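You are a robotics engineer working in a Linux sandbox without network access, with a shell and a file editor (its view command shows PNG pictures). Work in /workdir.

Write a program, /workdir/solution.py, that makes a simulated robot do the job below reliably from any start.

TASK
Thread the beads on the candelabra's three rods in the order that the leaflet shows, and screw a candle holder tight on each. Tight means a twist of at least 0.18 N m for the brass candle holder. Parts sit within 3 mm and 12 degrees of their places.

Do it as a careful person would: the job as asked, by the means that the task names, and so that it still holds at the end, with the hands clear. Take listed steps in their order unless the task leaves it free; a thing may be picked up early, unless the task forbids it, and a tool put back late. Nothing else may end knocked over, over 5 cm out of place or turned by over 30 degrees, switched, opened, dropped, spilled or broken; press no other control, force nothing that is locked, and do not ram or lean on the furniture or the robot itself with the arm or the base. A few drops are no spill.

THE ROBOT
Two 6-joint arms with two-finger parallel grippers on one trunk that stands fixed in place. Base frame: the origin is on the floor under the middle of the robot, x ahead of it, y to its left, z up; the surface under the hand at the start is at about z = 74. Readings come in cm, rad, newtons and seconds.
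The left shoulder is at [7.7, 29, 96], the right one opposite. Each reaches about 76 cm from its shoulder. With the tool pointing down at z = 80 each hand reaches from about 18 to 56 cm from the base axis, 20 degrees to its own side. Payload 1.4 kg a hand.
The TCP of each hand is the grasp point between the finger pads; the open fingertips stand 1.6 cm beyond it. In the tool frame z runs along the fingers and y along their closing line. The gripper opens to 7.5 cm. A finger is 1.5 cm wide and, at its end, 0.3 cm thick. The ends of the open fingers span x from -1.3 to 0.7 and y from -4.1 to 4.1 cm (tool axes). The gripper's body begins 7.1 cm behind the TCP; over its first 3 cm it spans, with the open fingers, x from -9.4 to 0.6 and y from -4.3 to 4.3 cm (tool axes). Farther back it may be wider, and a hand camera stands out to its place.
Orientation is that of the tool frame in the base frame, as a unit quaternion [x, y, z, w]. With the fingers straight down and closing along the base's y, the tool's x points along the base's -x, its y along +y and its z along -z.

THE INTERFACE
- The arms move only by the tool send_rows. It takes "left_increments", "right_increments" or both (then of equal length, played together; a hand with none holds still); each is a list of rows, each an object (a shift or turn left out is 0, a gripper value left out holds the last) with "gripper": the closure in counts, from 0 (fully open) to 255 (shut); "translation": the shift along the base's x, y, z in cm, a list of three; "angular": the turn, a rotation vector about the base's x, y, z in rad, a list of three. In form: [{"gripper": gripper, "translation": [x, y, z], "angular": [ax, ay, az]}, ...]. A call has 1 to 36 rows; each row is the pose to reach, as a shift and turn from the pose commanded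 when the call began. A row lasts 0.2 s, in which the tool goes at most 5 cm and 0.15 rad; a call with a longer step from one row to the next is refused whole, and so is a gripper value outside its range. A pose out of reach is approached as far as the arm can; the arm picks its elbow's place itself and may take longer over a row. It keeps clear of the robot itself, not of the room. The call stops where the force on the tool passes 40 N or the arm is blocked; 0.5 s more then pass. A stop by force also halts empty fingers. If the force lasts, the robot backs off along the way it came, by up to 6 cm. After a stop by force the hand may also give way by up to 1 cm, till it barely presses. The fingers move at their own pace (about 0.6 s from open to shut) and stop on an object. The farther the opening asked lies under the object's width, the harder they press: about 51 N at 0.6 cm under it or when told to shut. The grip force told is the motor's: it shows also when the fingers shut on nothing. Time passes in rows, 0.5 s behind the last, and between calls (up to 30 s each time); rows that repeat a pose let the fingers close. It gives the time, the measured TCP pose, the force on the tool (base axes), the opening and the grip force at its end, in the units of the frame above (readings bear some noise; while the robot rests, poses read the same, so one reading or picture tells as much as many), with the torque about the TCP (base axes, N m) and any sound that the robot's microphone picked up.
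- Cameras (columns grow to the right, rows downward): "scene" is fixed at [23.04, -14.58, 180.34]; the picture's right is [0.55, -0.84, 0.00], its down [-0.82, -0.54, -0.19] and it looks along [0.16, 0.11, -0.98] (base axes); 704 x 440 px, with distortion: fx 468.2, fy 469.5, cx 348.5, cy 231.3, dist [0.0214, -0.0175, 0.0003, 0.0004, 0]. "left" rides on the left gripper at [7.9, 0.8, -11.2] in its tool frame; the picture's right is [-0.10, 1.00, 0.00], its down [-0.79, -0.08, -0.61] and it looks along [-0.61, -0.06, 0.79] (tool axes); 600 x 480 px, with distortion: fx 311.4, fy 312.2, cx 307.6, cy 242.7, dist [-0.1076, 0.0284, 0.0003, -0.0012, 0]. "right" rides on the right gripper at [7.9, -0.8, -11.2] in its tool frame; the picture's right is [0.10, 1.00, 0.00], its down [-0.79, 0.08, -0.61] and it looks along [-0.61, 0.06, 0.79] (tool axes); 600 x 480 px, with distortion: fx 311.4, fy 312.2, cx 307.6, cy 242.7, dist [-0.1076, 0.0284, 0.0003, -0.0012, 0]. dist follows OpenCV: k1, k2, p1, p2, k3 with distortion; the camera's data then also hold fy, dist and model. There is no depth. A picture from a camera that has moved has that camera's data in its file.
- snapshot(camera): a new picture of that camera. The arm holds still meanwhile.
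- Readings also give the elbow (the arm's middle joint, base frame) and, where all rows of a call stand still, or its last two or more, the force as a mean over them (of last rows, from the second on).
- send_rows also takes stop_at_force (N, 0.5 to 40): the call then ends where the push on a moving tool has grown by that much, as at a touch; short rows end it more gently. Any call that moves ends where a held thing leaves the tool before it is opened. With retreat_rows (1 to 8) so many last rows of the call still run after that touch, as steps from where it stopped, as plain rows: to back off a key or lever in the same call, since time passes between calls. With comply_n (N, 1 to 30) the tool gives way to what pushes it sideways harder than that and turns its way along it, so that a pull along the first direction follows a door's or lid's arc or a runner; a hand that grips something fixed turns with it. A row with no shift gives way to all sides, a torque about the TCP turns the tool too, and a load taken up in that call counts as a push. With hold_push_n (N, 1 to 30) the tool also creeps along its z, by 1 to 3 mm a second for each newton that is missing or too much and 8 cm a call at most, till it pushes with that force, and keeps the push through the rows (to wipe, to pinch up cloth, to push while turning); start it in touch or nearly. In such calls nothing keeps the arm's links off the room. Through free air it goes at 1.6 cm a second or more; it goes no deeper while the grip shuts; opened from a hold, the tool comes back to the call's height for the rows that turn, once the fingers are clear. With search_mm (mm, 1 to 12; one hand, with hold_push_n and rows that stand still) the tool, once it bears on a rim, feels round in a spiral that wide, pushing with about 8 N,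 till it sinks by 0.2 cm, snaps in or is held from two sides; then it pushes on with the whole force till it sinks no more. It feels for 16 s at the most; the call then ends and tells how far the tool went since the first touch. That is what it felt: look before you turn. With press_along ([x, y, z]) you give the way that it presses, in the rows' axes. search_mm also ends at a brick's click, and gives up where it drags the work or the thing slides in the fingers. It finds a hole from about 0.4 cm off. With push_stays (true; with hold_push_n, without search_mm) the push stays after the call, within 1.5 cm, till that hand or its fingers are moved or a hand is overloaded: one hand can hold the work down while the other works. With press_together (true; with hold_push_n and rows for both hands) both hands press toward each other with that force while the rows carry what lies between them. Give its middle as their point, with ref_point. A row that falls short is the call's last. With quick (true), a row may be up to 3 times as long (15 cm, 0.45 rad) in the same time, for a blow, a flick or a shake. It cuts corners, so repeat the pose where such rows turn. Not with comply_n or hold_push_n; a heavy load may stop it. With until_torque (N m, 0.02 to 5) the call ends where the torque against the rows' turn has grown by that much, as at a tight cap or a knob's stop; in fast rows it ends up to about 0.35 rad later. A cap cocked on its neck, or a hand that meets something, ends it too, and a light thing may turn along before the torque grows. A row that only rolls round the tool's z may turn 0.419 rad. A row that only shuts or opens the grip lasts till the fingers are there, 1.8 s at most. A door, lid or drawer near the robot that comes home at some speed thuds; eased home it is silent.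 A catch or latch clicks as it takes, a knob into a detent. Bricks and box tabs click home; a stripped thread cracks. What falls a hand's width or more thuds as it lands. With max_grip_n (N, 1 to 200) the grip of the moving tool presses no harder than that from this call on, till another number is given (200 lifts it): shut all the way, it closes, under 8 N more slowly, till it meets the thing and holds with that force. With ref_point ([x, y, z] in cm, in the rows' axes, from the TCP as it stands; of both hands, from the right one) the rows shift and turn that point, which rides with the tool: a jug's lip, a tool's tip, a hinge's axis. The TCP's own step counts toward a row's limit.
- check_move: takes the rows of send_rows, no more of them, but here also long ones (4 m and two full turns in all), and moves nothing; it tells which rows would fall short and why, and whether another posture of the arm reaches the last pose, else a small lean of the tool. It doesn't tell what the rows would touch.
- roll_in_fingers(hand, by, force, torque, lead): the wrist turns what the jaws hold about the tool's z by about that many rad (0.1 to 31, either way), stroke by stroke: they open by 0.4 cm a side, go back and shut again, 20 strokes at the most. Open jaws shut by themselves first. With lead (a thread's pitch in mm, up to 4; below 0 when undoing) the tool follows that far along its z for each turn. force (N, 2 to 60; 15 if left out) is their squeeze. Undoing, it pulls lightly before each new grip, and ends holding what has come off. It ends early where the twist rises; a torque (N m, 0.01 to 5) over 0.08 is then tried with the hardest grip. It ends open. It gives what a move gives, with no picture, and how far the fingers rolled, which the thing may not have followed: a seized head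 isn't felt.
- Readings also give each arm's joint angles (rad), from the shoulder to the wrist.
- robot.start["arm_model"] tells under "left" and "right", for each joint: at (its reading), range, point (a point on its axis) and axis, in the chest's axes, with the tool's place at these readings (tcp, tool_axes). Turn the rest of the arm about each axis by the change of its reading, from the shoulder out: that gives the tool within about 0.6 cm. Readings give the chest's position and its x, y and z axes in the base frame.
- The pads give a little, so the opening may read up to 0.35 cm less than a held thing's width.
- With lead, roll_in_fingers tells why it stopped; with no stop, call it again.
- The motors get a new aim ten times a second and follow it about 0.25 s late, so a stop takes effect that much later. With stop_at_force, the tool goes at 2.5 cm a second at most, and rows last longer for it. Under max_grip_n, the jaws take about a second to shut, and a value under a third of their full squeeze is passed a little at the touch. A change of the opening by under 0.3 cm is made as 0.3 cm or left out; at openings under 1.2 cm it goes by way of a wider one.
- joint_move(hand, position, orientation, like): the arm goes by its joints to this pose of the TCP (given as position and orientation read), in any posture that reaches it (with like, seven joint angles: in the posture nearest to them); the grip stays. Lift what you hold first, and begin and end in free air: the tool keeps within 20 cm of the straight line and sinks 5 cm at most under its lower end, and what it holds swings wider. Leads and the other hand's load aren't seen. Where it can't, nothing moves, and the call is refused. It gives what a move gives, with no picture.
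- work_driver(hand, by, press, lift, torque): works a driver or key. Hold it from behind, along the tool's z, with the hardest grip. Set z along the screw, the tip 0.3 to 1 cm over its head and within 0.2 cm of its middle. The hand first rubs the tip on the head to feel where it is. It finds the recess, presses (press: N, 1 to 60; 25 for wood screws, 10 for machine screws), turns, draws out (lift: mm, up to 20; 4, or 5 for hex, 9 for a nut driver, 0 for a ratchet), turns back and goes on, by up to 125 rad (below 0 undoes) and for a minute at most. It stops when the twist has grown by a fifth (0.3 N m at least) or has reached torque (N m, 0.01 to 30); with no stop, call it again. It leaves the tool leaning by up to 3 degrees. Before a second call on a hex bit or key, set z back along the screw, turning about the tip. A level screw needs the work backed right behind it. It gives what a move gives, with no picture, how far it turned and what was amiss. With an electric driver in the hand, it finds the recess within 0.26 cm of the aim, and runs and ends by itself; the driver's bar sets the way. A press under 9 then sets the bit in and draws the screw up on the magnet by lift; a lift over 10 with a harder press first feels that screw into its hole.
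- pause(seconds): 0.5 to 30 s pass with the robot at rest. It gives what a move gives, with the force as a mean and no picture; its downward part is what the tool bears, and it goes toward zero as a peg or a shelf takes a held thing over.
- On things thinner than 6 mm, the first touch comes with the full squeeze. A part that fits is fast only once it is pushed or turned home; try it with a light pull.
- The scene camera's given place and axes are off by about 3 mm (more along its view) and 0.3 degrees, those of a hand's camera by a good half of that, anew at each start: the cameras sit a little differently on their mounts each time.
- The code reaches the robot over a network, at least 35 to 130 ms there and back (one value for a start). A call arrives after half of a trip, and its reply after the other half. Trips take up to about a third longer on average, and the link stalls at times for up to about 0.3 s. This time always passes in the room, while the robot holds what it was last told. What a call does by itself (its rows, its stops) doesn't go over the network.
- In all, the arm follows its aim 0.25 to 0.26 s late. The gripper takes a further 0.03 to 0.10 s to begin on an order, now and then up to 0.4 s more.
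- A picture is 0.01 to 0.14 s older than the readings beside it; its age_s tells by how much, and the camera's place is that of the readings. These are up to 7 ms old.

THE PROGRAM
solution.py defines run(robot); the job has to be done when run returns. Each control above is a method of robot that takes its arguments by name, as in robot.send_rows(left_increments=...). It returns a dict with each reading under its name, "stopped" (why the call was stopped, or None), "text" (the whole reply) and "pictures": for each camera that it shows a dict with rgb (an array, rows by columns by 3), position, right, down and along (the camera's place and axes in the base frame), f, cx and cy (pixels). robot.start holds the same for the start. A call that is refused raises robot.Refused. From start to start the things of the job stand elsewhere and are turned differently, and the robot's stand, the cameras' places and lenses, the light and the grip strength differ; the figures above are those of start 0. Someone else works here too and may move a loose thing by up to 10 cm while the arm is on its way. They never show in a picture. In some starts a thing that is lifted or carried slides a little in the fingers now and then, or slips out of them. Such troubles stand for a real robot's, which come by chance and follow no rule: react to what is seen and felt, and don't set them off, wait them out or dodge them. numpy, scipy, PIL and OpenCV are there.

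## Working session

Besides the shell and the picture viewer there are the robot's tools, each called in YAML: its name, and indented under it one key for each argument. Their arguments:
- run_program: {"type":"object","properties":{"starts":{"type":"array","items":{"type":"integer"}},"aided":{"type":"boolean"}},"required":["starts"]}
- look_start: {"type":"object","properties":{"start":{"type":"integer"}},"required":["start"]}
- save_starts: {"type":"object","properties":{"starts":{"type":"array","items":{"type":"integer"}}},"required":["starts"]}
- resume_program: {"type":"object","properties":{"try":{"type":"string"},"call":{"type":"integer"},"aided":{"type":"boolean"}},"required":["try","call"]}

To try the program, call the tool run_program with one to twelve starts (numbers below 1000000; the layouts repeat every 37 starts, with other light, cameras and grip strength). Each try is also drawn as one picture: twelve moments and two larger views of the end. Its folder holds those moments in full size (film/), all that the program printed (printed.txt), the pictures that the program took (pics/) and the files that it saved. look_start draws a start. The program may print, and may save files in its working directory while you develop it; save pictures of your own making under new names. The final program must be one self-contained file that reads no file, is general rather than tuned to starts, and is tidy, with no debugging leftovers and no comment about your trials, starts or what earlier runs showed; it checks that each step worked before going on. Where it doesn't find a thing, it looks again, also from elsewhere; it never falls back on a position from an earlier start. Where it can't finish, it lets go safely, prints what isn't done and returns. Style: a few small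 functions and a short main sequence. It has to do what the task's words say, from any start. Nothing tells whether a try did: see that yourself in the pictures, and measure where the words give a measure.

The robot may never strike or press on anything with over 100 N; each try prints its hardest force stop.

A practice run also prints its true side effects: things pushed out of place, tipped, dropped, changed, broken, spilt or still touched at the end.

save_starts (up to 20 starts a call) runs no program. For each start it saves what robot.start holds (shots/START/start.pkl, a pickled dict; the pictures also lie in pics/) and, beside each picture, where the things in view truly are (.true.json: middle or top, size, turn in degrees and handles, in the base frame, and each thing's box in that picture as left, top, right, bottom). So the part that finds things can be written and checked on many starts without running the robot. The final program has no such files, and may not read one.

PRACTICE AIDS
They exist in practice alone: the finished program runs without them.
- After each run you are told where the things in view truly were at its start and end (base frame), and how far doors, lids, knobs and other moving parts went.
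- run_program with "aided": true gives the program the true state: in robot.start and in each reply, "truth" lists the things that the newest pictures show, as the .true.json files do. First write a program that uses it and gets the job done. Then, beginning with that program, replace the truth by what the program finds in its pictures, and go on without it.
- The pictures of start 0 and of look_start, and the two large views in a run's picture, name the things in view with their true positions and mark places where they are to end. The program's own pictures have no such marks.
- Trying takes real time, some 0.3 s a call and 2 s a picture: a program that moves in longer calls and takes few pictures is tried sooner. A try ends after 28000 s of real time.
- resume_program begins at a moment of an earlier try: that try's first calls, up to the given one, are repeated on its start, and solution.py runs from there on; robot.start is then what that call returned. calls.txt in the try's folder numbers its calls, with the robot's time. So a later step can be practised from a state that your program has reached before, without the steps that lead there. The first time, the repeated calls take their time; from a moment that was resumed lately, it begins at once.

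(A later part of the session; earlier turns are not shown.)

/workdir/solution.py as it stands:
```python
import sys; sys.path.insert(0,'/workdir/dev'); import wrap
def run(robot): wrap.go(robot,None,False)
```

run_program:
  starts: [39,41,42,43,45,46,47,48,49,50,53,67]
  aided: true

```text
start 39: the program ran to its end; ended at 1520 s after 1157 calls; force stops 0; side effects: none; picture: runs/032_start39/film.png
truly, at the start (base frame, cm): candelabra base middle [46.0, -3.8, 83.5], turned -85.0 degrees; gold spacer bead middle [52.6, 11.5, 75.6], turned -145.0 degrees; large teal bead middle [54.4, -21.7, 76.6], turned 36.0 degrees; pink faceted bead middle [58.0, -28.9, 76.0], turned 42.0 degrees; large cream pearl middle [29.5, 28.7, 76.1], turned -45.0 degrees; purple barrel bead middle [34.5, -27.7, 76.4], turned 85.0 degrees; gold spacer bead middle [25.6, 1.1, 75.0], turned 34.0 degrees; purple barrel bead middle [49.1, -35.7, 76.4], turned 130.0 degrees; large cream pearl middle [39.9, 33.2, 75.1], turned -55.0 degrees; large teal bead middle [37.1, -34.1, 76.6], turned 124.0 degrees; large cream pearl middle [48.8, 20.1, 76.1], turned -85.0 degrees; pink faceted bead middle [47.2, -24.9, 76.0], turned -82.0 degrees; gold spacer bead middle [28.8, -22.1, 75.6], turned 90.0 degrees; gold spacer bead middle [44.9, -34.0, 75.6], turned 7.0 degrees; large teal bead middle [36.4, 16.8, 76.6], turned -109.0 degrees; pink faceted bead middle [50.9, 34.0, 74.9], turned 3.0 degrees
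truly, at the end (base frame, cm): candelabra base middle [45.8, -3.8, 83.5], turned -86.0 degrees; gold spacer bead middle [45.2, 4.0, 77.8], turned -145.0 degrees; large teal bead middle [46.4, -11.6, 79.9], turned 40.0 degrees; pink faceted bead middle [46.4, -11.6, 82.3], turned 63.0 degrees; large cream pearl middle [45.8, -3.7, 87.1], turned -161.0 degrees; purple barrel bead middle [46.4, -11.6, 86.6], turned 102.0 degrees; gold spacer bead middle [45.7, -3.8, 90.5], turned 29.0 degrees; purple barrel bead middle [45.8, -3.7, 79.7], turned 168.0 degrees; large cream pearl middle [45.8, -3.7, 82.0], turned -30.0 degrees; large teal bead middle [45.7, -3.7, 84.6], turned 161.0 degrees; large cream pearl middle [45.2, 4.0, 84.2], turned -102.0 degrees; pink faceted bead middle [45.2, 4.1, 82.3], turned -69.0 degrees; gold spacer bead middle [46.4, -11.6, 77.8], turned 67.0 degrees; gold spacer bead middle [45.8, -3.8, 77.8], turned 43.0 degrees; large teal bead middle [45.2, 4.1, 79.9], turned -109.0 degrees; pink faceted bead middle [45.8, -3.7, 89.1], turned 20.0 degrees
stacks [6, 8, 6] real 6134 cpu 74

start 41: the program ran to its end; ended at 1422 s after 1069 calls; force stops 0; side effects: none; picture: runs/032_start41/film.png
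truly, at the start (base frame, cm): candelabra base middle [46.5, 12.2, 83.5], turned -80.0 degrees; gold spacer bead middle [54.4, 16.8, 75.6], turned 61.0 degrees; large teal bead middle [61.0, -14.2, 76.6], turned 83.0 degrees; pink faceted bead middle [46.0, -11.8, 76.0], turned -110.0 degrees; large cream pearl middle [29.2, 35.3, 76.1], turned 29.0 degrees; purple barrel bead middle [33.6, -16.0, 76.4], turned -167.0 degrees; gold spacer bead middle [28.7, 10.9, 75.6], turned -109.0 degrees; purple barrel bead middle [58.3, -5.9, 76.4], turned 1.0 degrees; large cream pearl middle [36.0, 49.3, 75.1], turned 175.0 degrees; large teal bead middle [43.7, -18.8, 76.6], turned -80.0 degrees; large cream pearl middle [47.4, 36.2, 76.1], turned -80.0 degrees; pink faceted bead middle [54.3, -17.4, 76.0], turned 115.0 degrees; gold spacer bead middle [47.7, -18.5, 75.6], turned 20.0 degrees; gold spacer bead middle [39.3, -14.1, 75.6], turned 73.0 degrees; large teal bead middle [42.1, 28.7, 76.6], turned -80.0 degrees; pink faceted bead middle [44.7, 44.7, 76.0], turned 57.0 degrees
truly, at the end (base frame, cm): candelabra base middle [46.4, 12.3, 83.5], turned -80.0 degrees; gold spacer bead middle [45.1, 20.0, 77.8], turned 66.0 degrees; large teal bead middle [46.4, 12.4, 84.6], turned 113.0 degrees; pink faceted bead middle [46.4, 12.4, 89.1], turned -95.0 degrees; large cream pearl middle [46.4, 12.4, 87.1], turned -86.0 degrees; purple barrel bead middle [46.4, 12.3, 79.7], turned -154.0 degrees; gold spacer bead middle [46.4, 12.4, 90.5], turned -99.0 degrees; purple barrel bead middle [47.7, 4.7, 86.6], turned 8.0 degrees; large cream pearl middle [46.4, 12.4, 82.0], turned 77.0 degrees; large teal bead middle [47.7, 4.6, 79.9], turned -55.0 degrees; large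 cream pearl middle [45.1, 20.0, 84.2], turned -98.0 degrees; pink faceted bead middle [47.7, 4.6, 82.3], turned 138.0 degrees; gold spacer bead middle [47.8, 4.6, 77.8], turned 49.0 degrees; gold spacer bead middle [46.4, 12.4, 77.8], turned 103.0 degrees; large teal bead middle [45.2, 20.1, 79.9], turned -86.0 degrees; pink faceted bead middle [45.1, 20.0, 82.3], turned 28.0 degrees
stacks [6, 8, 6] real 5905 cpu 60

start 42: the program ran to its end; ended at 1467 s after 1104 calls; force stops 0; side effects: none; picture: runs/032_start42/film.png
truly, at the start (base frame, cm): candelabra base middle [46.1, -0.5, 83.5], turned -93.0 degrees; gold spacer bead middle [53.0, -6.1, 75.6], turned 51.0 degrees; large teal bead middle [52.1, -21.3, 76.6], turned -92.0 degrees; pink faceted bead middle [28.4, -27.6, 76.0], turned 40.0 degrees; large cream pearl middle [45.5, 35.8, 75.1], turned 52.0 degrees; purple barrel bead middle [33.6, -28.0, 76.4], turned -158.0 degrees; gold spacer bead middle [29.1, 22.4, 75.6], turned -21.0 degrees; purple barrel bead middle [35.6, -17.5, 76.4], turned 40.0 degrees; large cream pearl middle [29.9, 27.8, 76.2], turned 5.0 degrees; large teal bead middle [44.0, -20.1, 76.6], turned 47.0 degrees; large cream pearl middle [52.3, 22.7, 76.1], turned -93.0 degrees; pink faceted bead middle [29.9, -18.7, 76.0], turned 37.0 degrees; gold spacer bead middle [56.9, -26.9, 74.5], turned 95.0 degrees; gold spacer bead middle [56.3, -31.9, 74.5], turned -39.0 degrees; large teal bead middle [40.6, 16.3, 76.6], turned 21.0 degrees; pink faceted bead middle [54.2, 33.1, 76.0], turned 10.0 degrees
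truly, at the end (base frame, cm): candelabra base middle [46.0, -0.4, 83.5], turned -93.0 degrees; gold spacer bead middle [46.5, 7.4, 77.8], turned 96.0 degrees; large teal bead middle [45.5, -8.2, 79.9], turned -72.0 degrees; pink faceted bead middle [46.0, -0.4, 89.1], turned 150.0 degrees; large cream pearl middle [46.0, -0.4, 87.1], turned -77.0 degrees; purple barrel bead middle [45.5, -8.2, 86.6], turned -143.0 degrees; gold spacer bead middle [46.0, -0.4, 90.5], turned 38.0 degrees; purple barrel bead middle [46.4, 7.3, 86.6], turned 85.0 degrees; large cream pearl middle [45.5, -8.1, 84.2], turned 69.0 degrees; large teal bead middle [46.0, -0.3, 84.6], turned 146.0 degrees; large cream pearl middle [46.5, 7.4, 84.2], turned -104.0 degrees; pink faceted bead middle [45.5, -8.1, 82.3], turned -22.0 degrees; gold spacer bead middle [46.0, -0.4, 77.8], turned 133.0 degrees; gold spacer bead middle [45.5, -8.1, 77.8], turned -17.0 degrees; large teal bead middle [46.5, 7.4, 79.9], turned 73.0 degrees; pink faceted bead middle [46.5, 7.4, 82.3], turned -12.0 degrees
339 the fingers missed a pink bead
stacks [6, 8, 6] real 5966 cpu 65

start 43: the program ran to its end; ended at 1883 s after 1443 calls; force stops 0; side effects: none; picture: runs/032_start43/film.png
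truly, at the start (base frame, cm): candelabra base middle [52.0, -4.7, 83.5], turned -99.0 degrees; gold spacer bead middle [62.0, 1.5, 75.6], turned 126.0 degrees; large teal bead middle [48.4, -25.4, 76.6], turned -113.0 degrees; pink faceted bead middle [36.5, -25.3, 76.0], turned -78.0 degrees; large cream pearl middle [49.7, 33.5, 75.2], turned -173.0 degrees; purple barrel bead middle [54.7, -37.6, 76.4], turned 149.0 degrees; gold spacer bead middle [34.7, 13.7, 75.0], turned 129.0 degrees; purple barrel bead middle [31.4, -33.8, 76.4], turned -59.0 degrees; large cream pearl middle [64.3, 22.2, 76.1], turned 52.0 degrees; large teal bead middle [54.9, -24.1, 76.6], turned -127.0 degrees; large cream pearl middle [55.5, 17.8, 76.2], turned 62.0 degrees; pink faceted bead middle [31.9, -21.1, 76.0], turned -43.0 degrees; gold spacer bead middle [49.1, -32.4, 75.6], turned -113.0 degrees; gold spacer bead middle [30.0, -29.3, 75.6], turned 108.0 degrees; large teal bead middle [53.1, 12.3, 76.6], turned -99.0 degrees; pink faceted bead middle [44.7, 30.5, 76.0], turned -170.0 degrees
truly, at the end (base frame, cm): candelabra base middle [51.7, -4.7, 83.5], turned -98.0 degrees; gold spacer bead middle [50.6, -12.4, 77.8], turned 149.0 degrees; large teal bead middle [51.8, -4.7, 84.6], turned -91.0 degrees; pink faceted bead middle [50.6, -12.4, 82.3], turned -72.0 degrees; large cream pearl middle [51.8, -4.7, 87.1], turned 91.0 degrees; purple barrel bead middle [51.7, -4.7, 79.7], turned -172.0 degrees; gold spacer bead middle [51.8, -4.7, 90.5], turned 180.0 degrees; purple barrel bead middle [50.6, -12.4, 86.6], turned 52.0 degrees; large cream pearl middle [50.6, -12.4, 84.2], turned 31.0 degrees; large teal bead middle [50.6, -12.4, 79.9], turned -118.0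 degrees; large cream pearl middle [52.8, 3.0, 84.2], turned 43.0 degrees; pink faceted bead middle [51.8, -4.7, 89.1], turned -10.0 degrees; gold spacer bead middle [52.8, 3.0, 77.8], turned -96.0 degrees; gold spacer bead middle [51.7, -4.7, 77.8], turned -147.0 degrees; large teal bead middle [52.8, 3.0, 79.9], turned -105.0 degrees; pink faceted bead middle [52.8, 3.0, 82.3], turned 161.0 degrees
717 a pearl would not go on its rod
795 a pink bead is not where it was seen
stacks [6, 8, 6] real 7632 cpu 100

start 45: the program ran to its end; ended at 1382 s after 1083 calls; force stops 0; side effects: none; picture: runs/032_start45/film.png
truly, at the start (base frame, cm): candelabra base middle [41.7, 1.2, 83.5], turned 9.0 degrees; gold spacer bead middle [45.5, 27.1, 75.6], turned -81.0 degrees; large teal bead middle [28.6, -14.9, 76.6], turned -4.0 degrees; pink faceted bead middle [45.1, -9.3, 76.0], turned 9.0 degrees; large cream pearl middle [35.8, 48.2, 75.1], turned -99.0 degrees; purple barrel bead middle [52.7, -16.4, 76.4], turned 106.0 degrees; gold spacer bead middle [23.6, 26.8, 75.6], turned 15.0 degrees; purple barrel bead middle [33.1, -12.0, 76.4], turned 17.0 degrees; large cream pearl middle [48.2, 36.7, 76.2], turned -121.0 degrees; large teal bead middle [50.5, -10.1, 76.6], turned -29.0 degrees; large cream pearl middle [25.8, 5.8, 76.2], turned -135.0 degrees; pink faceted bead middle [60.7, -12.5, 74.9], turned 20.0 degrees; gold spacer bead middle [34.4, -19.9, 75.6], turned 1.0 degrees; gold spacer bead middle [56.2, -20.5, 75.6], turned -163.0 degrees; large teal bead middle [36.5, 29.7, 76.6], turned 90.0 degrees; pink faceted bead middle [44.8, 43.7, 76.0], turned 17.0 degrees
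truly, at the end (base frame, cm): candelabra base middle [41.7, 1.3, 83.5], turned 8.0 degrees; gold spacer bead middle [49.3, 2.5, 77.8], turned -105.0 degrees; large teal bead middle [41.6, 1.3, 84.6], turned 82.0 degrees; pink faceted bead middle [34.0, 0.2, 82.3], turned 47.0 degrees; large cream pearl middle [41.7, 1.3, 87.1], turned 142.0 degrees; purple barrel bead middle [41.6, 1.3, 79.7], turned 128.0 degrees; gold spacer bead middle [41.7, 1.3, 90.5], turned -113.0 degrees; purple barrel bead middle [49.4, 2.5, 86.6], turned 50.0 degrees; large cream pearl middle [41.6, 1.4, 82.0], turned -168.0 degrees; large teal bead middle [49.3, 2.5, 79.9], turned -24.0 degrees; large cream pearl middle [49.4, 2.5, 84.2], turned -23.0 degrees; pink faceted bead middle [41.6, 1.3, 89.1], turned 48.0 degrees; gold spacer bead middle [34.0, 0.2, 77.8], turned 54.0 degrees; gold spacer bead middle [41.6, 1.3, 77.8], turned -111.0 degrees; large teal bead middle [33.9, 0.2, 79.9], turned 33.0 degrees; pink faceted bead middle [49.3, 2.5, 82.3], turned -23.0 degrees
464 a pearl is not where it was seen
stacks [6, 8, 6] real 5954 cpu 68

start 46: the program ran to its end; ended at 1409 s after 1087 calls; force stops 0; side effects: none; picture: runs/032_start46/film.png
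truly, at the start (base frame, cm): candelabra base middle [52.8, -16.8, 83.5], turned -98.0 degrees; gold spacer bead middle [60.2, 1.4, 75.6], turned 44.0 degrees; large teal bead middle [48.9, -33.4, 76.6], turned -98.0 degrees; pink faceted bead middle [35.6, -40.6, 76.0], turned 99.0 degrees; large cream pearl middle [53.6, 20.6, 75.1], turned -57.0 degrees; purple barrel bead middle [43.2, -40.6, 76.4], turned -67.0 degrees; gold spacer bead middle [56.8, 6.0, 75.6], turned 156.0 degrees; purple barrel bead middle [37.8, -32.8, 76.4], turned -68.0 degrees; large cream pearl middle [37.9, 12.0, 76.1], turned -81.0 degrees; large teal bead middle [30.5, -40.7, 76.6], turned -172.0 degrees; large cream pearl middle [61.1, 5.8, 76.1], turned -98.0 degrees; pink faceted bead middle [57.3, -46.7, 76.0], turned -176.0 degrees; gold spacer bead middle [43.8, -47.6, 75.6], turned -48.0 degrees; gold spacer bead middle [32.6, -45.6, 75.6], turned 178.0 degrees; large teal bead middle [53.8, 0.3, 76.6], turned -98.0 degrees; pink faceted bead middle [56.9, 11.5, 76.0], turned -34.0 degrees
truly, at the end (base frame, cm): candelabra base middle [52.4, -16.7, 83.5], turned -99.0 degrees; large teal bead middle [53.6, -9.0, 79.9], turned -100.0 degrees; pink faceted bead middle [51.2, -24.4, 82.3], turned 116.0 degrees; large cream pearl middle [52.4, -16.7, 87.1], turned -35.0 degrees; purple barrel bead middle [52.5, -16.7, 79.7], turned -37.0 degrees; gold spacer bead middle [51.3, -24.4, 77.8], turned 126.0 degrees; purple barrel bead middle [51.3, -24.4, 86.6], turned -54.0 degrees; large cream pearl middle [52.4, -16.7, 82.0], turned -120.0 degrees; large teal bead middle [52.4, -16.7, 84.6], turned -70.0 degrees; large cream pearl middle [51.3, -24.3, 84.2], turned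 -132.0 degrees; pink faceted bead middle [53.6, -9.0, 82.3], turned -168.0 degrees; gold spacer bead middle [53.7, -9.0, 77.8], turned -12.0 degrees; gold spacer bead middle [52.5, -16.7, 77.8], turned -131.0 degrees; large teal bead middle [51.3, -24.4, 79.9], turned -126.0 degrees; large cream pearl middle [53.6, -9.0, 84.2], turned -36.0 degrees; purple barrel bead middle [53.6, -8.9, 86.6], turned -20.0 degrees
stacks [6, 8, 6] real 6223 cpu 57

start 47: the program ran to its end; ended at 1396 s after 1049 calls; force stops 0; side effects: none; picture: runs/032_start47/film.png
truly, at the start (base frame, cm): candelabra base middle [44.1, 7.6, 83.5], turned -88.0 degrees; gold spacer bead middle [51.7, 13.5, 75.6], turned 26.0 degrees; large teal bead middle [28.6, -19.5, 76.6], turned 91.0 degrees; pink faceted bead middle [27.9, -10.7, 76.0], turned 176.0 degrees; large cream pearl middle [29.5, 43.5, 75.1], turned -105.0 degrees; purple barrel bead middle [28.3, -24.5, 76.4], turned 60.0 degrees; gold spacer bead middle [25.1, 21.2, 75.6], turned 176.0 degrees; purple barrel bead middle [48.1, -12.2, 76.4], turned 91.0 degrees; large cream pearl middle [38.3, 37.1, 76.2], turned -98.0 degrees; large teal bead middle [53.1, -23.4, 76.6], turned -27.0 degrees; large cream pearl middle [54.5, 38.0, 75.1], turned -78.0 degrees; pink faceted bead middle [33.2, -18.4, 76.0], turned 11.0 degrees; gold spacer bead middle [47.8, -19.8, 75.6], turned -172.0 degrees; gold spacer bead middle [53.8, -16.4, 75.6], turned 83.0 degrees; large teal bead middle [30.1, 29.6, 76.6], turned 16.0 degrees; pink faceted bead middle [33.4, 37.0, 76.0], turned -71.0 degrees
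truly, at the end (base frame, cm): candelabra base middle [43.9, 7.7, 83.5], turned -89.0 degrees; gold spacer bead middle [43.8, 15.5, 77.8], turned 1.0 degrees; large teal bead middle [43.9, 7.6, 84.6], turned 177.0 degrees; pink faceted bead middle [43.8, 15.5, 82.3], turned -132.0 degrees; large cream pearl middle [44.0, 7.6, 87.1], turned 133.0 degrees; purple barrel bead middle [44.1, -0.2, 86.6], turned 167.0 degrees; gold spacer bead middle [44.0, 7.6, 90.5], turned -114.0 degrees; purple barrel bead middle [43.8, 15.4, 86.6], turned 120.0 degrees; large cream pearl middle [43.7, 15.5, 84.2], turned -120.0 degrees; large teal bead middle [44.1, -0.1, 79.9], turned -2.0 degrees; large cream pearl middle [44.1, -0.1, 84.2], turned -116.0 degrees; pink faceted bead middle [44.1, -0.2, 82.3], turned 23.0 degrees; gold spacer bead middle [44.1, -0.1, 77.8], turned -158.0 degrees; gold spacer bead middle [43.9, 7.7, 77.8], turned 112.0 degrees; large teal bead middle [43.8, 15.5, 79.9], turned 48.0 degrees; pink faceted bead middle [44.0, 7.6, 89.1], turned -119.0 degrees
671 a candle holder is not where it was seen
stacks [6, 8, 6] real 5633 cpu 67

start 48: the program ran to its end; ended at 1597 s after 1207 calls; force stops 0; side effects: none; picture: runs/032_start48/film.png
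truly, at the start (base frame, cm): candelabra base middle [46.1, -6.8, 83.5], turned -85.0 degrees; gold spacer bead middle [54.6, -12.7, 75.6], turned -85.0 degrees; large teal bead middle [39.2, -34.6, 76.6], turned 113.0 degrees; pink faceted bead middle [28.6, -34.0, 75.3], turned 23.0 degrees; large cream pearl middle [33.4, 29.2, 75.2], turned -7.0 degrees; purple barrel bead middle [37.2, -25.1, 76.4], turned -100.0 degrees; gold spacer bead middle [34.8, 15.4, 75.6], turned 63.0 degrees; purple barrel bead middle [33.3, -36.0, 76.4], turned -8.0 degrees; large cream pearl middle [38.9, 30.4, 75.1], turned -4.0 degrees; large teal bead middle [45.8, -38.2, 76.6], turned -3.0 degrees; large cream pearl middle [28.9, 13.7, 76.2], turned -17.0 degrees; pink faceted bead middle [30.6, -27.7, 76.0], turned 161.0 degrees; gold spacer bead middle [54.2, -32.0, 75.6], turned 71.0 degrees; gold spacer bead middle [54.7, -27.1, 75.6], turned 4.0 degrees; large teal bead middle [32.1, 5.8, 76.6], turned 9.0 degrees; pink faceted bead middle [48.8, 31.8, 74.9], turned 120.0 degrees
truly, at the end (base frame, cm): candelabra base middle [46.0, -6.7, 83.5], turned -85.0 degrees; gold spacer bead middle [45.4, 1.0, 77.8], turned -57.0 degrees; large teal bead middle [46.0, -6.7, 84.6], turned 151.0 degrees; pink faceted bead middle [46.0, -6.7, 89.1], turned 128.0 degrees; large cream pearl middle [46.0, -6.7, 87.1], turned -25.0 degrees; purple barrel bead middle [46.0, -6.8, 79.7], turned -90.0 degrees; gold spacer bead middle [46.0, -6.7, 90.5], turned 35.0 degrees; purple barrel bead middle [46.6, -14.5, 86.6], turned 28.0 degrees; large cream pearl middle [45.4, 1.1, 84.2], turned -36.0 degrees; large teal bead middle [46.6, -14.5, 79.9], turned 24.0 degrees; large cream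 pearl middle [46.0, -6.8, 82.0], turned -56.0 degrees; pink faceted bead middle [46.6, -14.5, 82.3], turned 158.0 degrees; gold spacer bead middle [46.0, -6.8, 77.8], turned 100.0 degrees; gold spacer bead middle [46.6, -14.5, 77.8], turned 18.0 degrees; large teal bead middle [45.5, 1.1, 79.9], turned -51.0 degrees; pink faceted bead middle [45.4, 1.1, 82.3], turned 114.0 degrees
stacks [6, 8, 6] real 6237 cpu 89

start 49: the program ran to its end; ended at 1661 s after 1207 calls; force stops 0; side effects: none; picture: runs/032_start49/film.png
truly, at the start (base frame, cm): candelabra base middle [50.9, -4.8, 83.5], turned -79.0 degrees; gold spacer bead middle [58.4, 5.8, 75.6], turned -172.0 degrees; large teal bead middle [60.0, -30.2, 76.6], turned 94.0 degrees; pink faceted bead middle [39.5, -26.5, 76.0], turned 19.0 degrees; large cream pearl middle [28.4, 25.5, 76.1], turned -54.0 degrees; purple barrel bead middle [46.8, -22.5, 76.4], turned -117.0 degrees; gold spacer bead middle [45.1, 18.0, 75.6], turned -79.0 degrees; purple barrel bead middle [36.6, -31.0, 76.4], turned 19.0 degrees; large cream pearl middle [41.1, 18.8, 76.1], turned -157.0 degrees; large teal bead middle [53.0, -36.7, 76.6], turned 113.0 degrees; large cream pearl middle [51.5, 19.2, 76.1], turned -79.0 degrees; pink faceted bead middle [43.3, -31.0, 76.0], turned -139.0 degrees; gold spacer bead middle [43.2, -35.2, 75.6], turned 116.0 degrees; large teal bead middle [46.0, 13.3, 76.6], turned 43.0 degrees; pink faceted bead middle [40.7, 32.9, 74.9], turned 161.0 degrees; large cream pearl middle [50.2, -31.4, 76.1], turned 24.0 degrees
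truly, at the end (base frame, cm): candelabra base middle [50.6, -4.5, 83.5], turned -80.0 degrees; gold spacer bead middle [49.3, 3.2, 77.8], turned -178.0 degrees; large teal bead middle [50.6, -4.6, 84.6], turned 113.0 degrees; pink faceted bead middle [50.6, -4.5, 89.1], turned 37.0 degrees; large cream pearl middle [50.6, -4.5, 87.1], turned -1.0 degrees; purple barrel bead middle [49.3, 3.2, 86.6], turned -90.0 degrees; gold spacer bead middle [50.6, -4.5, 90.5], turned -102.0 degrees; large teal bead middle [51.9, -12.3, 79.9], turned 133.0 degrees; large cream pearl middle [49.3, 3.2, 84.2], turned -84.0 degrees; gold spacer bead middle [51.9, -12.3, 77.8], turned 142.0 degrees; gold spacer bead middle [50.6, -4.5, 77.8], turned -147.0 degrees; large teal bead middle [49.3, 3.2, 79.9], turned 53.0 degrees; pink faceted bead middle [49.3, 3.2, 82.3], turned 150.0 degrees; large cream pearl middle [50.7, -4.5, 82.0], turned 52.0 degrees; purple barrel bead middle [50.6, -4.5, 79.7], turned -64.0 degrees; brass candle holder middle [50.6, -4.5, 93.0], turned 80.0 degrees
817 the right arm stopped: stopped in row 5 (right hand): the held thing left the tool; the commanded po
stacks [6, 8, 6] real 6576 cpu 76

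start 50: the program ran to its end; ended at 1545 s after 1218 calls; force stops 0; side effects: none; picture: runs/032_start50/film.png
truly, at the start (base frame, cm): candelabra base middle [43.8, -6.5, 83.5], turned -97.0 degrees; gold spacer bead middle [49.8, 8.2, 75.6], turned 158.0 degrees; large teal bead middle [34.3, -24.3, 76.6], turned -148.0 degrees; pink faceted bead middle [22.7, -27.8, 76.0], turned 0.0 degrees; large cream pearl middle [34.5, 31.3, 75.2], turned -135.0 degrees; purple barrel bead middle [27.5, -33.0, 76.4], turned 107.0 degrees; gold spacer bead middle [28.6, -1.6, 75.6], turned -12.0 degrees; purple barrel bead middle [22.7, -21.5, 76.4], turned 3.0 degrees; large cream pearl middle [43.4, 21.7, 76.2], turned -94.0 degrees; large teal bead middle [46.4, -38.3, 76.6], turned -153.0 degrees; large cream pearl middle [51.7, 16.2, 76.1], turned -97.0 degrees; pink faceted bead middle [28.0, -21.5, 76.0], turned 126.0 degrees; gold spacer bead middle [32.0, -36.1, 75.6], turned 63.0 degrees; gold spacer bead middle [50.7, -29.3, 75.6], turned 97.0 degrees; large teal bead middle [32.7, 11.2, 76.6], turned 131.0 degrees; pink faceted bead middle [55.0, 25.2, 76.0], turned 103.0 degrees
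truly, at the end (base frame, cm): candelabra base middle [43.8, -6.3, 83.5], turned -98.0 degrees; gold spacer bead middle [44.8, 1.4, 77.8], turned 165.0 degrees; large teal bead middle [43.8, -6.3, 84.6], turned -104.0 degrees; pink faceted bead middle [43.8, -6.3, 89.1], turned 132.0 degrees; large cream pearl middle [43.8, -6.3, 87.1], turned 74.0 degrees; purple barrel bead middle [42.8, -14.1, 86.6], turned 170.0 degrees; gold spacer bead middle [43.8, -6.3, 77.8], turned -35.0 degrees; purple barrel bead middle [44.9, 1.4, 86.6], turned 78.0 degrees; large cream pearl middle [42.8, -14.0, 84.2], turned -91.0 degrees; large teal bead middle [44.8, 1.4, 79.9], turned -80.0 degrees; large cream pearl middle [44.9, 1.4, 84.2], turned -108.0 degrees; pink faceted bead middle [42.8, -14.0, 82.3], turned 94.0 degrees; gold spacer bead middle [42.8, -14.1, 77.8], turned 85.0 degrees; gold spacer bead middle [43.8, -6.2, 90.5], turned 125.0 degrees; large teal bead middle [42.8, -14.0, 79.9], turned 75.0 degrees; pink faceted bead middle [44.8, 1.4, 82.3], turned 80.0 degrees
957 the left arm stopped: stopped in row 4 (left hand): the held thing left the tool; the commanded pose
1020 the right arm stopped: stopped in row 1 (right hand): the held thing left the tool; the commanded po
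stacks [6, 8, 6] real 6075 cpu 85

start 53: the program ran to its end; ended at 1491 s after 1160 calls; force stops 0; side effects: none; picture: runs/032_start53/film.png
truly, at the start (base frame, cm): candelabra base middle [45.7, -5.3, 83.5], turned -91.0 degrees; gold spacer bead middle [53.0, 4.6, 75.6], turned -145.0 degrees; large teal bead middle [38.4, -33.1, 76.6], turned 114.0 degrees; pink faceted bead middle [25.3, -26.0, 75.3], turned 18.0 degrees; large cream pearl middle [35.0, 24.8, 76.2], turned 80.0 degrees; purple barrel bead middle [57.4, -31.3, 75.3], turned 22.0 degrees; gold spacer bead middle [57.7, 23.9, 74.5], turned 31.0 degrees; purple barrel bead middle [54.6, -22.7, 76.4], turned -154.0 degrees; large cream pearl middle [49.3, 34.5, 75.1], turned -173.0 degrees; large teal bead middle [31.9, -31.1, 76.6], turned -96.0 degrees; large cream pearl middle [40.1, 17.7, 76.2], turned -61.0 degrees; pink faceted bead middle [50.7, -27.6, 76.0], turned -111.0 degrees; gold spacer bead middle [54.0, -37.7, 75.6], turned -71.0 degrees; gold spacer bead middle [27.3, -33.5, 75.6], turned 88.0 degrees; large teal bead middle [33.4, 6.1, 76.6], turned -93.0 degrees; pink faceted bead middle [52.8, 28.5, 76.0], turned 146.0 degrees
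truly, at the end (base frame, cm): candelabra base middle [45.6, -5.3, 83.5], turned -92.0 degrees; gold spacer bead middle [45.9, 2.6, 77.8], turned -160.0 degrees; large teal bead middle [45.4, -13.0, 79.9], turned 136.0 degrees; pink faceted bead middle [45.6, -5.2, 89.1], turned -53.0 degrees; large cream pearl middle [45.6, -5.2, 87.1], turned 101.0 degrees; purple barrel bead middle [45.4, -13.0, 86.6], turned 43.0 degrees; gold spacer bead middle [45.6, -5.2, 90.5], turned -18.0 degrees; purple barrel bead middle [45.6, -5.2, 79.7], turned -136.0 degrees; large cream pearl middle [45.8, 2.6, 84.2], turned 147.0 degrees; large teal bead middle [45.6, -5.2, 84.6], turned -9.0 degrees; large cream pearl middle [45.4, -13.0, 84.2], turned -76.0 degrees; pink faceted bead middle [45.4, -13.0, 82.3], turned -87.0 degrees; gold spacer bead middle [45.6, -5.2, 77.8], turned -34.0 degrees; gold spacer bead middle [45.4, -13.0, 77.8], turned 49.0 degrees; large teal bead middle [45.8, 2.5, 79.9], turned -81.0 degrees; pink faceted bead middle [45.8, 2.6, 82.3], turned 122.0 degrees
stacks [6, 8, 6] real 5966 cpu 74

start 67: the program ran to its end; ended at 4959 s after 3404 calls; force stops 0; side effects: none; picture: runs/032_start67/film.png
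truly, at the start (base frame, cm): candelabra base middle [50.6, 5.5, 83.5], turned -84.0 degrees; gold spacer bead middle [57.5, 11.2, 75.6], turned 101.0 degrees; large teal bead middle [35.3, -22.7, 76.6], turned -43.0 degrees; pink faceted bead middle [44.7, -11.9, 76.0], turned 14.0 degrees; large cream pearl middle [36.6, 37.2, 76.1], turned -84.0 degrees; purple barrel bead middle [62.7, -19.7, 76.4], turned 31.0 degrees; gold spacer bead middle [34.1, 21.4, 75.6], turned -131.0 degrees; purple barrel bead middle [61.9, -11.7, 76.4], turned -119.0 degrees; large cream pearl middle [48.5, 37.7, 76.1], turned 1.0 degrees; large teal bead middle [37.0, -14.1, 76.6], turned -121.0 degrees; large cream pearl middle [53.3, 29.4, 76.1], turned -84.0 degrees; pink faceted bead middle [42.3, -27.5, 76.0], turned -115.0 degrees; gold spacer bead middle [57.9, -15.4, 75.6], turned 153.0 degrees; gold spacer bead middle [51.6, -14.6, 75.6], turned -30.0 degrees; large teal bead middle [46.6, 23.7, 76.6], turned 155.0 degrees; pink faceted bead middle [32.5, 29.9, 76.0], turned -83.0 degrees
truly, at the end (base frame, cm): candelabra base middle [50.3, 5.6, 83.5], turned -85.0 degrees; gold spacer bead middle [49.6, 13.4, 77.8], turned 79.0 degrees; large teal bead middle [50.3, 5.6, 84.6], turned 13.0 degrees; pink faceted bead middle [49.6, 13.4, 82.3], turned 39.0 degrees; large cream pearl middle [50.3, 5.7, 87.1], turned -89.0 degrees; purple barrel bead middle [49.7, 13.4, 86.6], turned 55.0 degrees; gold spacer bead middle [50.3, 5.6, 77.8], turned -93.0 degrees; purple barrel bead middle [50.9, -2.1, 86.6], turned -104.0 degrees; large cream pearl middle [50.3, 5.6, 82.0], turned -38.0 degrees; large teal bead middle [50.9, -2.1, 79.9], turned -143.0 degrees; large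 cream pearl middle [49.7, 13.4, 84.2], turned -96.0 degrees; pink faceted bead middle [50.9, -2.1, 82.3], turned -105.0 degrees; gold spacer bead middle [50.3, 5.6, 90.5], turned 165.0 degrees; gold spacer bead middle [50.9, -2.1, 77.8], turned -15.0 degrees; large teal bead middle [49.6, 13.5, 79.9], turned 146.0 degrees; pink faceted bead middle [50.3, 5.6, 89.0], turned 180.0 degrees
742 thud
749 the candle holder is not seen on its rod
1101 found no candle holder that can be taken
Stopped because found no candle holder that can be taken. Not done:
  candle holder on the middle rod
stacks [6, 7, 6] real 10012 cpu 371
```

```bash
cd /workdir && cp dev/sol_026.py solution.py && cp dev/sol.py dev/sol_032.py && awk '$1>=700 && $1<=860' runs/032_start67/trace.txt | cut -c1-220 | head -90
```

```text
 701     fit cand* 0.69 [0.69 0.69] [ 0.45 -0.03  1.86] moved [ 0.05 -0.03  0.08] turn 1.2
 701     fit stand 0.81  [50.69  5.61 77.09] moved [ 0.28 -0.09 -0.01] turn 0.4
 703     fit cand* 0.77 [0.77 0.77] [ 0.43 -0.03  1.87] moved [-0.02 -0.03  0.01] turn 1.0
 703     fit stand 0.75 [0.75 0.76] [50.71  5.65 77.07] moved [ 0.02  0.04 -0.02] turn 0.0
 708     fit cand* 0.77 [0.77 0.77] [ 0.42 -0.04  1.9 ] moved [-0.01 -0.04  0.03] turn 0.5
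 708     fit stand 0.73 [0.73 0.74] [50.65  5.53 77.05] moved [-0.06 -0.12 -0.03] turn 0.1
 710     fit cand* 0.78 [0.78 0.78] [ 0.41 -0.04  1.92] moved [-0.01 -0.04  0.02] turn 0.5
 710     fit stand 0.74 [0.74 0.74] [50.63  5.45 77.04] moved [-0.02 -0.07 -0.  ] turn 0.0
 719     feel_down 0.46 of 0.48, off [-0.02 -0.  ] F [-3.4, 1.0, 5.4]
 720     fit cand* 0.82  [ 0.39 -0.03  1.92] moved [-0.01 -0.03  0.  ] turn 0.9
 720     fit stand 0.78 [0.78 0.78] [50.63  5.51 76.93] moved [ 0.    0.06 -0.11] turn 0.2
 722     pull [ 0.45 -0.35  0.71] asked [ 0.93 -0.52  1.73] [1.1, -0.4, -2.0]
 725     fit cand* 0.76 [0.76 0.76] [ 0.38 -0.04  1.97] moved [-0.02 -0.04  0.05] turn 0.5
 725     fit stand 0.79 [0.79 0.78] [50.69  5.59 77.03] moved [0.06 0.08 0.1 ] turn 0.1
 728     fit cand* 0.82  [ 0.38 -0.04  1.96] moved [ 0.   -0.04 -0.01] turn 0.4
 728     fit stand 0.78 [0.78 0.78] [50.62  5.43 77.05] moved [-0.07 -0.15  0.02] turn 0.0
 737     feel_down 0.40 of 0.48, off [ 0.06 -0.02] F [-0.8, -0.4, 5.4]
 738     fit cand* 0.74 [0.74 0.75] [ 0.38 -0.03  1.95] moved [-0.   -0.03 -0.01] turn 0.8
 738     fit stand 0.79 [0.79 0.79] [50.59  5.46 76.93] moved [-0.03  0.02 -0.11] turn 0.1
 740     pull [ 0.15 -0.2   0.3 ] asked [ 0.94 -0.52  1.74] [0.6, -0.1, -2.3]
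 742      HEARD thud
 745     fit stand 0.91  [50.51  5.56 76.98] moved [-0.08  0.1   0.05] turn 0.3
 745     fit cand 0.00 [0.3  0.28] [49.66 13.37 89.95] moved [0. 0. 0.] turn 0.0
 747     fit stand 0.89  [50.54  5.65 77.09] moved [0.03 0.09 0.11] turn 0.0
 747     fit cand 0.00 [0.11 0.13] [49.67 13.46 90.06] moved [0. 0. 0.] turn 0.0
 749     fit stand 0.92  [50.45  5.52 77.  ] moved [-0.1  -0.13 -0.09] turn 0.1
 749     fit cand 0.00 [0.29 0.29] [49.6  13.33 89.96] moved [0. 0. 0.] turn 0.0
 749    is_on False
 749    !! TROUBLE the candle holder is not seen on its rod
 749   recover cand 0
 751     fit stand 0.91  [50.45  5.49 76.98] moved [-0.   -0.03 -0.02] turn 0.1
 751     fit cand 0.00 [0.28 0.27] [49.62 13.32 89.93] moved [0. 0. 0.] turn 0.0
 753     fit stand 0.95  [50.54  5.55 76.94] moved [ 0.09  0.06 -0.04] turn 0.0
 753     fit cand 0.00 [0.3  0.29] [49.7  13.38 89.89] moved [0. 0. 0.] turn 0.0
 755     fit stand 0.95  [50.44  5.46 77.03] moved [-0.1  -0.09  0.09] turn 0.1
 755     fit cand 0.00 [0.12 0.12] [49.6  13.26 90.  ] moved [0. 0. 0.] turn 0.0
 755    is_on False
 755    survey
 805    stock [0, 0, 1, 0, 0, 2] stand [50.5  5.5 77.1] 6.7 purp@[65.64 15.55 75.01]/82
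 805    done t=832 real=1922 stand [50.5  5.5 77.1] 6.7
 805   advance cand 0
 805    pick l cand@[40.46  2.92 77.1 ]/0 h-37/l22 1.00
 807     fit cand 0.98  [40.51  2.82 77.03] moved [ 0.05 -0.1  -0.07] turn 0.1
 809     fit cand 0.96  [40.5   2.85 77.  ] moved [-0.01  0.04 -0.02] turn 0.5
 812     fit cand 0.88  [40.57  2.8  77.03] moved [ 0.07 -0.05  0.03] turn 0.4
 813     grip 2.50
 815     fit cand* 0.71 [0.71 0.71] [ 0.29 -0.03  1.79] moved [-0.01 -0.03  0.04] turn 0.5
 815    start_holder l 0 h0/l23 1.31
 817     fit cand* 0.76 [0.76 0.76] [ 0.26 -0.04  1.89] moved [-0.03 -0.04  0.1 ] turn 0.1
 817     fit stand 0.78 [0.78 0.78] [50.6   5.83 77.11] moved [0.1  0.33 0.01] turn 0.4
 819     fit cand* 0.85  [ 0.3  -0.03  1.84] moved [ 0.04 -0.03 -0.05] turn 0.7
 819     fit stand 0.81  [50.57  5.8  77.04] moved [-0.03 -0.04 -0.06] turn 0.0
 823     fit cand* 0.85  [ 0.35 -0.02  1.78] moved [ 0.05 -0.02 -0.06] turn 1.0
 823     fit stand 0.79 [0.79 0.79] [50.58  5.82 77.05] moved [0.01 0.02 0.  ] turn 0.1
 831     feel_down 0.49 of 0.48, off [0.01 0.01] F [0.8, -1.1, 5.9]
 832     fit cand* 0.87  [ 0.38 -0.03  1.79] moved [ 0.03 -0.03  0.01] turn 0.3
 832     fit stand 0.78 [0.78 0.78] [50.58  5.8  76.98] moved [-0.   -0.02 -0.07] turn 0.1
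 834     pull [ 0.02 -0.09  0.1 ] asked [ 0.65 -0.37  1.48] [6.3, -1.2, -1.5]
 839     fit stand 0.90  [50.37  5.68 77.16] moved [-0.21 -0.12  0.18] turn 0.2
 839     fit cand 0.95  [49.57 13.32 90.21] moved [ 0.05 -0.15  0.07] turn 0.6
 839    is_on True
 839   done t=869 real=2097 stand [50.37  5.68 77.16] 5.9
 839   tighten 0
 841    fit cand 0.79 [0.79 0.79] [49.67 13.37 90.06] moved [ 0.15 -0.1  -0.07] turn 0.4
 843    fit cand 0.78 [0.78 0.78] [49.76 13.52 90.  ] moved [ 0.08  0.15 -0.06] turn 0.5
 847    fit cand 0.86  [49.86 13.56 90.  ] moved [ 0.1   0.04 -0.  ] turn 0.2
 849    grip 2.50
 850     swing 0.12 False  turned -1.30 real 2167 [-0.02, -0.11, 0.11] [-10.4, 1.4, -0.2]
 854    grip 2.50
 855     swing 0.12 False  turned -1.31 real 2237 [-0.11, -0.14, 0.11] [-8.9, 2.2, -0.1]
 858    grip 2.50
 859     swing 0.12 False  turned -1.30 real 2304 [0.03, 0.11, 0.1] [-3.9, 0.1, 0.1]
```

```bash
cd /workdir && for d in runs/032_*; do echo $d; grep -h "pull" $d/trace.txt | cut -c1-120; done; cat dev/data.py; cat dev/crop.py
```

```text
runs/032_start39
 793     pull [-0.   -0.1   0.11] asked [ 0.86 -0.74  1.81] [1.4, 0.9, -3.3]
 917     pull [ 0.09 -0.02  0.14] asked [0.89 0.27 1.5 ] [-5.0, -3.9, -5.5]
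1052     pull [-0.02 -0.12  0.16] asked [ 0.72 -0.86  2.31] [3.1, -3.3, -1.2]
runs/032_start41
 713     pull [ 0.02 -0.08  0.07] asked [ 0.91 -0.36  1.34] [-6.1, 0.6, -4.0]
 836     pull [-0.06 -0.24  0.12] asked [ 0.72 -0.59  1.71] [-3.4, 2.4, -4.7]
 959     pull [-0.   -0.17  0.08] asked [ 0.72 -0.45  1.5 ] [1.7, -0.2, -1.8]
runs/032_start42
 741     pull [ 0.04 -0.06  0.14] asked [ 0.85 -0.67  1.75] [-0.6, -0.7, -4.5]
 863     pull [ 0.1  -0.02  0.09] asked [0.93 0.37 1.59] [-1.6, -0.8, -3.3]
 996     pull [ 0.01 -0.07  0.12] asked [ 0.69 -0.78  2.09] [-0.3, -0.1, -2.4]
runs/032_start43
 933     pull [ 0.61 -0.37  1.14] asked [ 0.93 -0.76  2.44] [5.3, -2.9, -1.3]
 950     pull [ 0.01 -0.13  0.2 ] asked [ 0.91 -0.76  2.44] [-0.2, 0.4, -3.0]
1087     pull [0.07 0.02 0.09] asked [1.15 0.26 1.98] [-3.2, -2.6, -4.0]
1299     pull [ 0.41 -0.06  0.66] asked [1.07 0.37 2.37] [7.0, 6.7, 0.1]
1334     pull [ 0.19 -0.13  0.13] asked [1.06 0.36 2.36] [0.1, -0.3, -2.8]
runs/032_start45
 741     pull [ 0.16 -0.1   0.31] asked [ 0.81 -0.7   2.  ] [0.7, -0.2, -1.5]
 862     pull [-0.07 -0.13  0.07] asked [ 0.44 -0.51  1.16] [-0.7, 1.4, -3.1]
 986     pull [ 0.07 -0.01  0.15] asked [0.85 0.48 1.84] [-3.4, -6.6, -8.3]
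runs/032_start46
 723     pull [ 0.11 -0.02  0.15] asked [1.11 0.27 2.18] [-1.3, -0.8, -5.6]
 855     pull [ 0.09 -0.24  0.11] asked [0.94 0.01 1.56] [3.6, 2.5, -0.9]
 981     pull [ 0.06 -0.03  0.18] asked [0.98 0.1  1.87] [7.0, 2.3, -1.3]
runs/032_start47
 705     pull [ 0.06 -0.05  0.13] asked [ 0.85 -0.47  1.34] [-4.7, -0.7, -5.8]
 824     pull [ 0.11 -0.03  0.15] asked [0.92 0.52 1.83] [-1.8, -1.2, -3.0]
 952     pull [-0.02 -0.16  0.18] asked [ 0.71 -0.57  1.54] [8.4, -3.2, -0.8]
runs/032_start48
 830     pull [ 0.07 -0.1   0.19] asked [ 0.72 -0.75  1.85] [3.0, -0.6, -1.7]
 957     pull [ 0.1  -0.04  0.18] asked [0.95 0.25 1.47] [6.6, 3.4, -2.0]
1102     pull [ 0.07 -0.01  0.19] asked [0.88 0.34 1.69] [4.4, 4.3, 0.7]
runs/032_start49
 712     pull [ 0.06 -0.07  0.23] asked [ 0.9  -0.78  2.17] [6.1, -1.9, -3.4]
 913     pull [ 0.07 -0.1   0.18] asked [1.05 0.16 1.97] [-2.5, -2.8, -3.8]
1103     pull [ 0.11 -0.1   0.22] asked [1.01 0.35 2.18] [0.0, 0.8, -3.1]
runs/032_start50
 720     pull [-0.03 -0.13  0.13] asked [ 0.74 -0.76  1.82] [-3.6, 0.6, -5.6]
 847     pull [ 0.06 -0.05  0.14] asked [0.79 0.26 1.21] [-2.6, -2.1, -6.1]
1106     pull [-0.06 -0.09  0.22] asked [ 0.56 -0.85  2.21] [-0.1, -0.3, -3.8]
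runs/032_start53
 782     pull [ 0.01 -0.12  0.17] asked [ 0.84 -0.75  1.86] [-0.9, -0.2, -4.5]
 927     pull [ 0.08 -0.03  0.09] asked [0.87 0.26 1.4 ] [-9.8, -5.2, -6.6]
1055     pull [ 0.1  -0.07  0.12] asked [0.97 0.37 1.88] [2.1, 1.5, -3.9]
runs/032_start67
 722     pull [ 0.45 -0.35  0.71] asked [ 0.93 -0.52  1.73] [1.1, -0.4, -2.0]
 740     pull [ 0.15 -0.2   0.3 ] asked [ 0.94 -0.52  1.74] [0.6, -0.1, -2.3]
 834     pull [ 0.02 -0.09  0.1 ] asked [ 0.65 -0.37  1.48] [6.3, -1.2, -1.5]
 980     pull [ 0.13 -0.04  0.18] asked [1.09 0.43 2.32] [-3.8, -4.2, -6.2]
import pickle,glob,os,cv2,numpy as np,sys
sys.path.insert(0,'/workdir/dev')
import sol
from sol import *
np.set_printoptions(precision=3,suppress=True,linewidth=200)
def readlog(d): return pickle.load(open(f'/workdir/runs/{d}/log.pkl','rb'))
class Dummy: pass
def load(run):
    L=readlog(run); r=Dummy(); r.start=L[0]['r']; arms={h:Arm(r,h) for h in SIDE}; V=[]
    F={c:sorted(glob.glob(f'/workdir/runs/{run}/pics/*_{c}.png'),key=lambda f:int(os.path.basename(f).split('_')[0])) for c in('left','right','scene')}
    n={c:sum(c in e['r']['pictures'] for e in L) for c in F}
    last=None
    for e in L:
        if 'time_s' in e['r']: last=e['r']
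        for c,p in e['r']['pictures'].items():
            if e['name']=='start' and len(F[c])<n[c]: continue
            f=F[c].pop(0)
            if c=='scene' or e['name']=='start': continue
            v=View(arms[c],dict(p,rgb=cv2.imread(f)[...,::-1].copy())); v.truth=e['r'].get('truth'); v.file=f; v.n=e['n']; v.last=last; V.append(v)
    return arms,V,L
def sheet(ims,cols,name,scale=1):
    h,w=ims[0].shape[:2]
    ims=[cv2.resize(i,(w,h)) if i.shape[:2]!=(h,w) else i for i in ims]
    while len(ims)%cols: ims.append(np.zeros_like(ims[0]))
    m=np.vstack([np.hstack(ims[i:i+cols]) for i in range(0,len(ims),cols)])
    if scale!=1: m=cv2.resize(m,None,fx=scale,fy=scale,interpolation=cv2.INTER_CUBIC if scale>1 else cv2.INTER_AREA)
    cv2.imwrite('/workdir/pics/'+name+'.png',m[...,::-1])
def kind(n): return [k for k in ('teal','pearl','purple','pink','gold','base','holder',n) if k in n][0]
RUNS=sorted([os.path.basename(d) for d in glob.glob('/workdir/runs/01[56]_*')],key=lambda r:int(r.split('start')[1]))
def calibrated(run):
    arms,V,L=load(run); E,W,b,R,t,base=pickle.load(open('/workdir/dev/scene.pkl','rb'))[run]
    for a,e,w in zip(arms.values(),E,W): a.set_errors(e); a.wood=w
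    for v in V: v.place()
    T=[]
    for v in V[::-1]:
        for u in v.truth:
            c=R.inv().apply(u['centre']-t)
            if not any(u['name']==w['name'] and norm(c-w['c'])<1 for w in T): T.append(dict(u,c=c))
    return arms,V,b,base,T
def drawfit(v,body,size=None,scale=3,hiding=(),text=None,box=None):
    f=body.rim(v,3,hiding)
    if not f: return np.zeros((size or 100,size or 100,3),np.uint8)
    P,N=f[:2]; o,c=nearest_edges(*f[2:]); u=v.project(P)
    if box is None:
        m=(u.min(0)+u.max(0))/2; r=max(np.ptp(u,axis=0).max()/2+6,12); box=(m[0]-r,m[1]-r,2*r,2*r)
    if size: scale=size/box[2]
    M=np.array([[scale,0,-box[0]*scale],[0,scale,-box[1]*scale]]); im=np.uint8(cv2.warpAffine(v.rgb,M,(int(round(box[2]*scale)),int(round(box[3]*scale))),flags=cv2.INTER_CUBIC).clip(0,255))
    for a,oo,cc in zip(u,o,c):
        x=tuple((((a-box[:2])*scale)*16).round().astype(int).tolist()); cv2.circle(im,x,10,(0,255,0) if cc*(abs(oo)<1)>.5 else (255,0,0),-1,cv2.LINE_AA,4)
    if text: cv2.putText(im,text,(2,12),0,.42,(255,255,255),1)
    return im
def workplace(run):
    arms,V,b,base,T=calibrated(run); r=Dummy(); r.start=readlog(run)[0]['r']; w=Workplace(r); w.arms=list(arms.values())
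    w.board=Board(V[:12]); w.stand.find(V,w.board); return w,V,T
import glob,cv2,sys,os,numpy as np
run=sys.argv[1]; ims=[]
F={int(os.path.basename(f).split('_')[0]):f for f in glob.glob(f'/workdir/runs/{run}/pics/*.png')}
for n in map(int,sys.argv[2:]):
    m=min(F,key=lambda k:abs(k-n)); im=cv2.imread(F[m])[::-1,::-1][170:370,195:395]
    im=cv2.resize(im,None,fx=2,fy=2,interpolation=cv2.INTER_CUBIC); im=np.uint8(255*(im/255)**.7); cv2.putText(im,str(m),(2,18),0,.6,(0,255,255),1); ims.append(im)
while len(ims)%4: ims.append(0*ims[0])
cv2.imwrite('/workdir/pics/crop.png',np.vstack([np.hstack(ims[i:i+4]) for i in range(0,len(ims),4)]))
```

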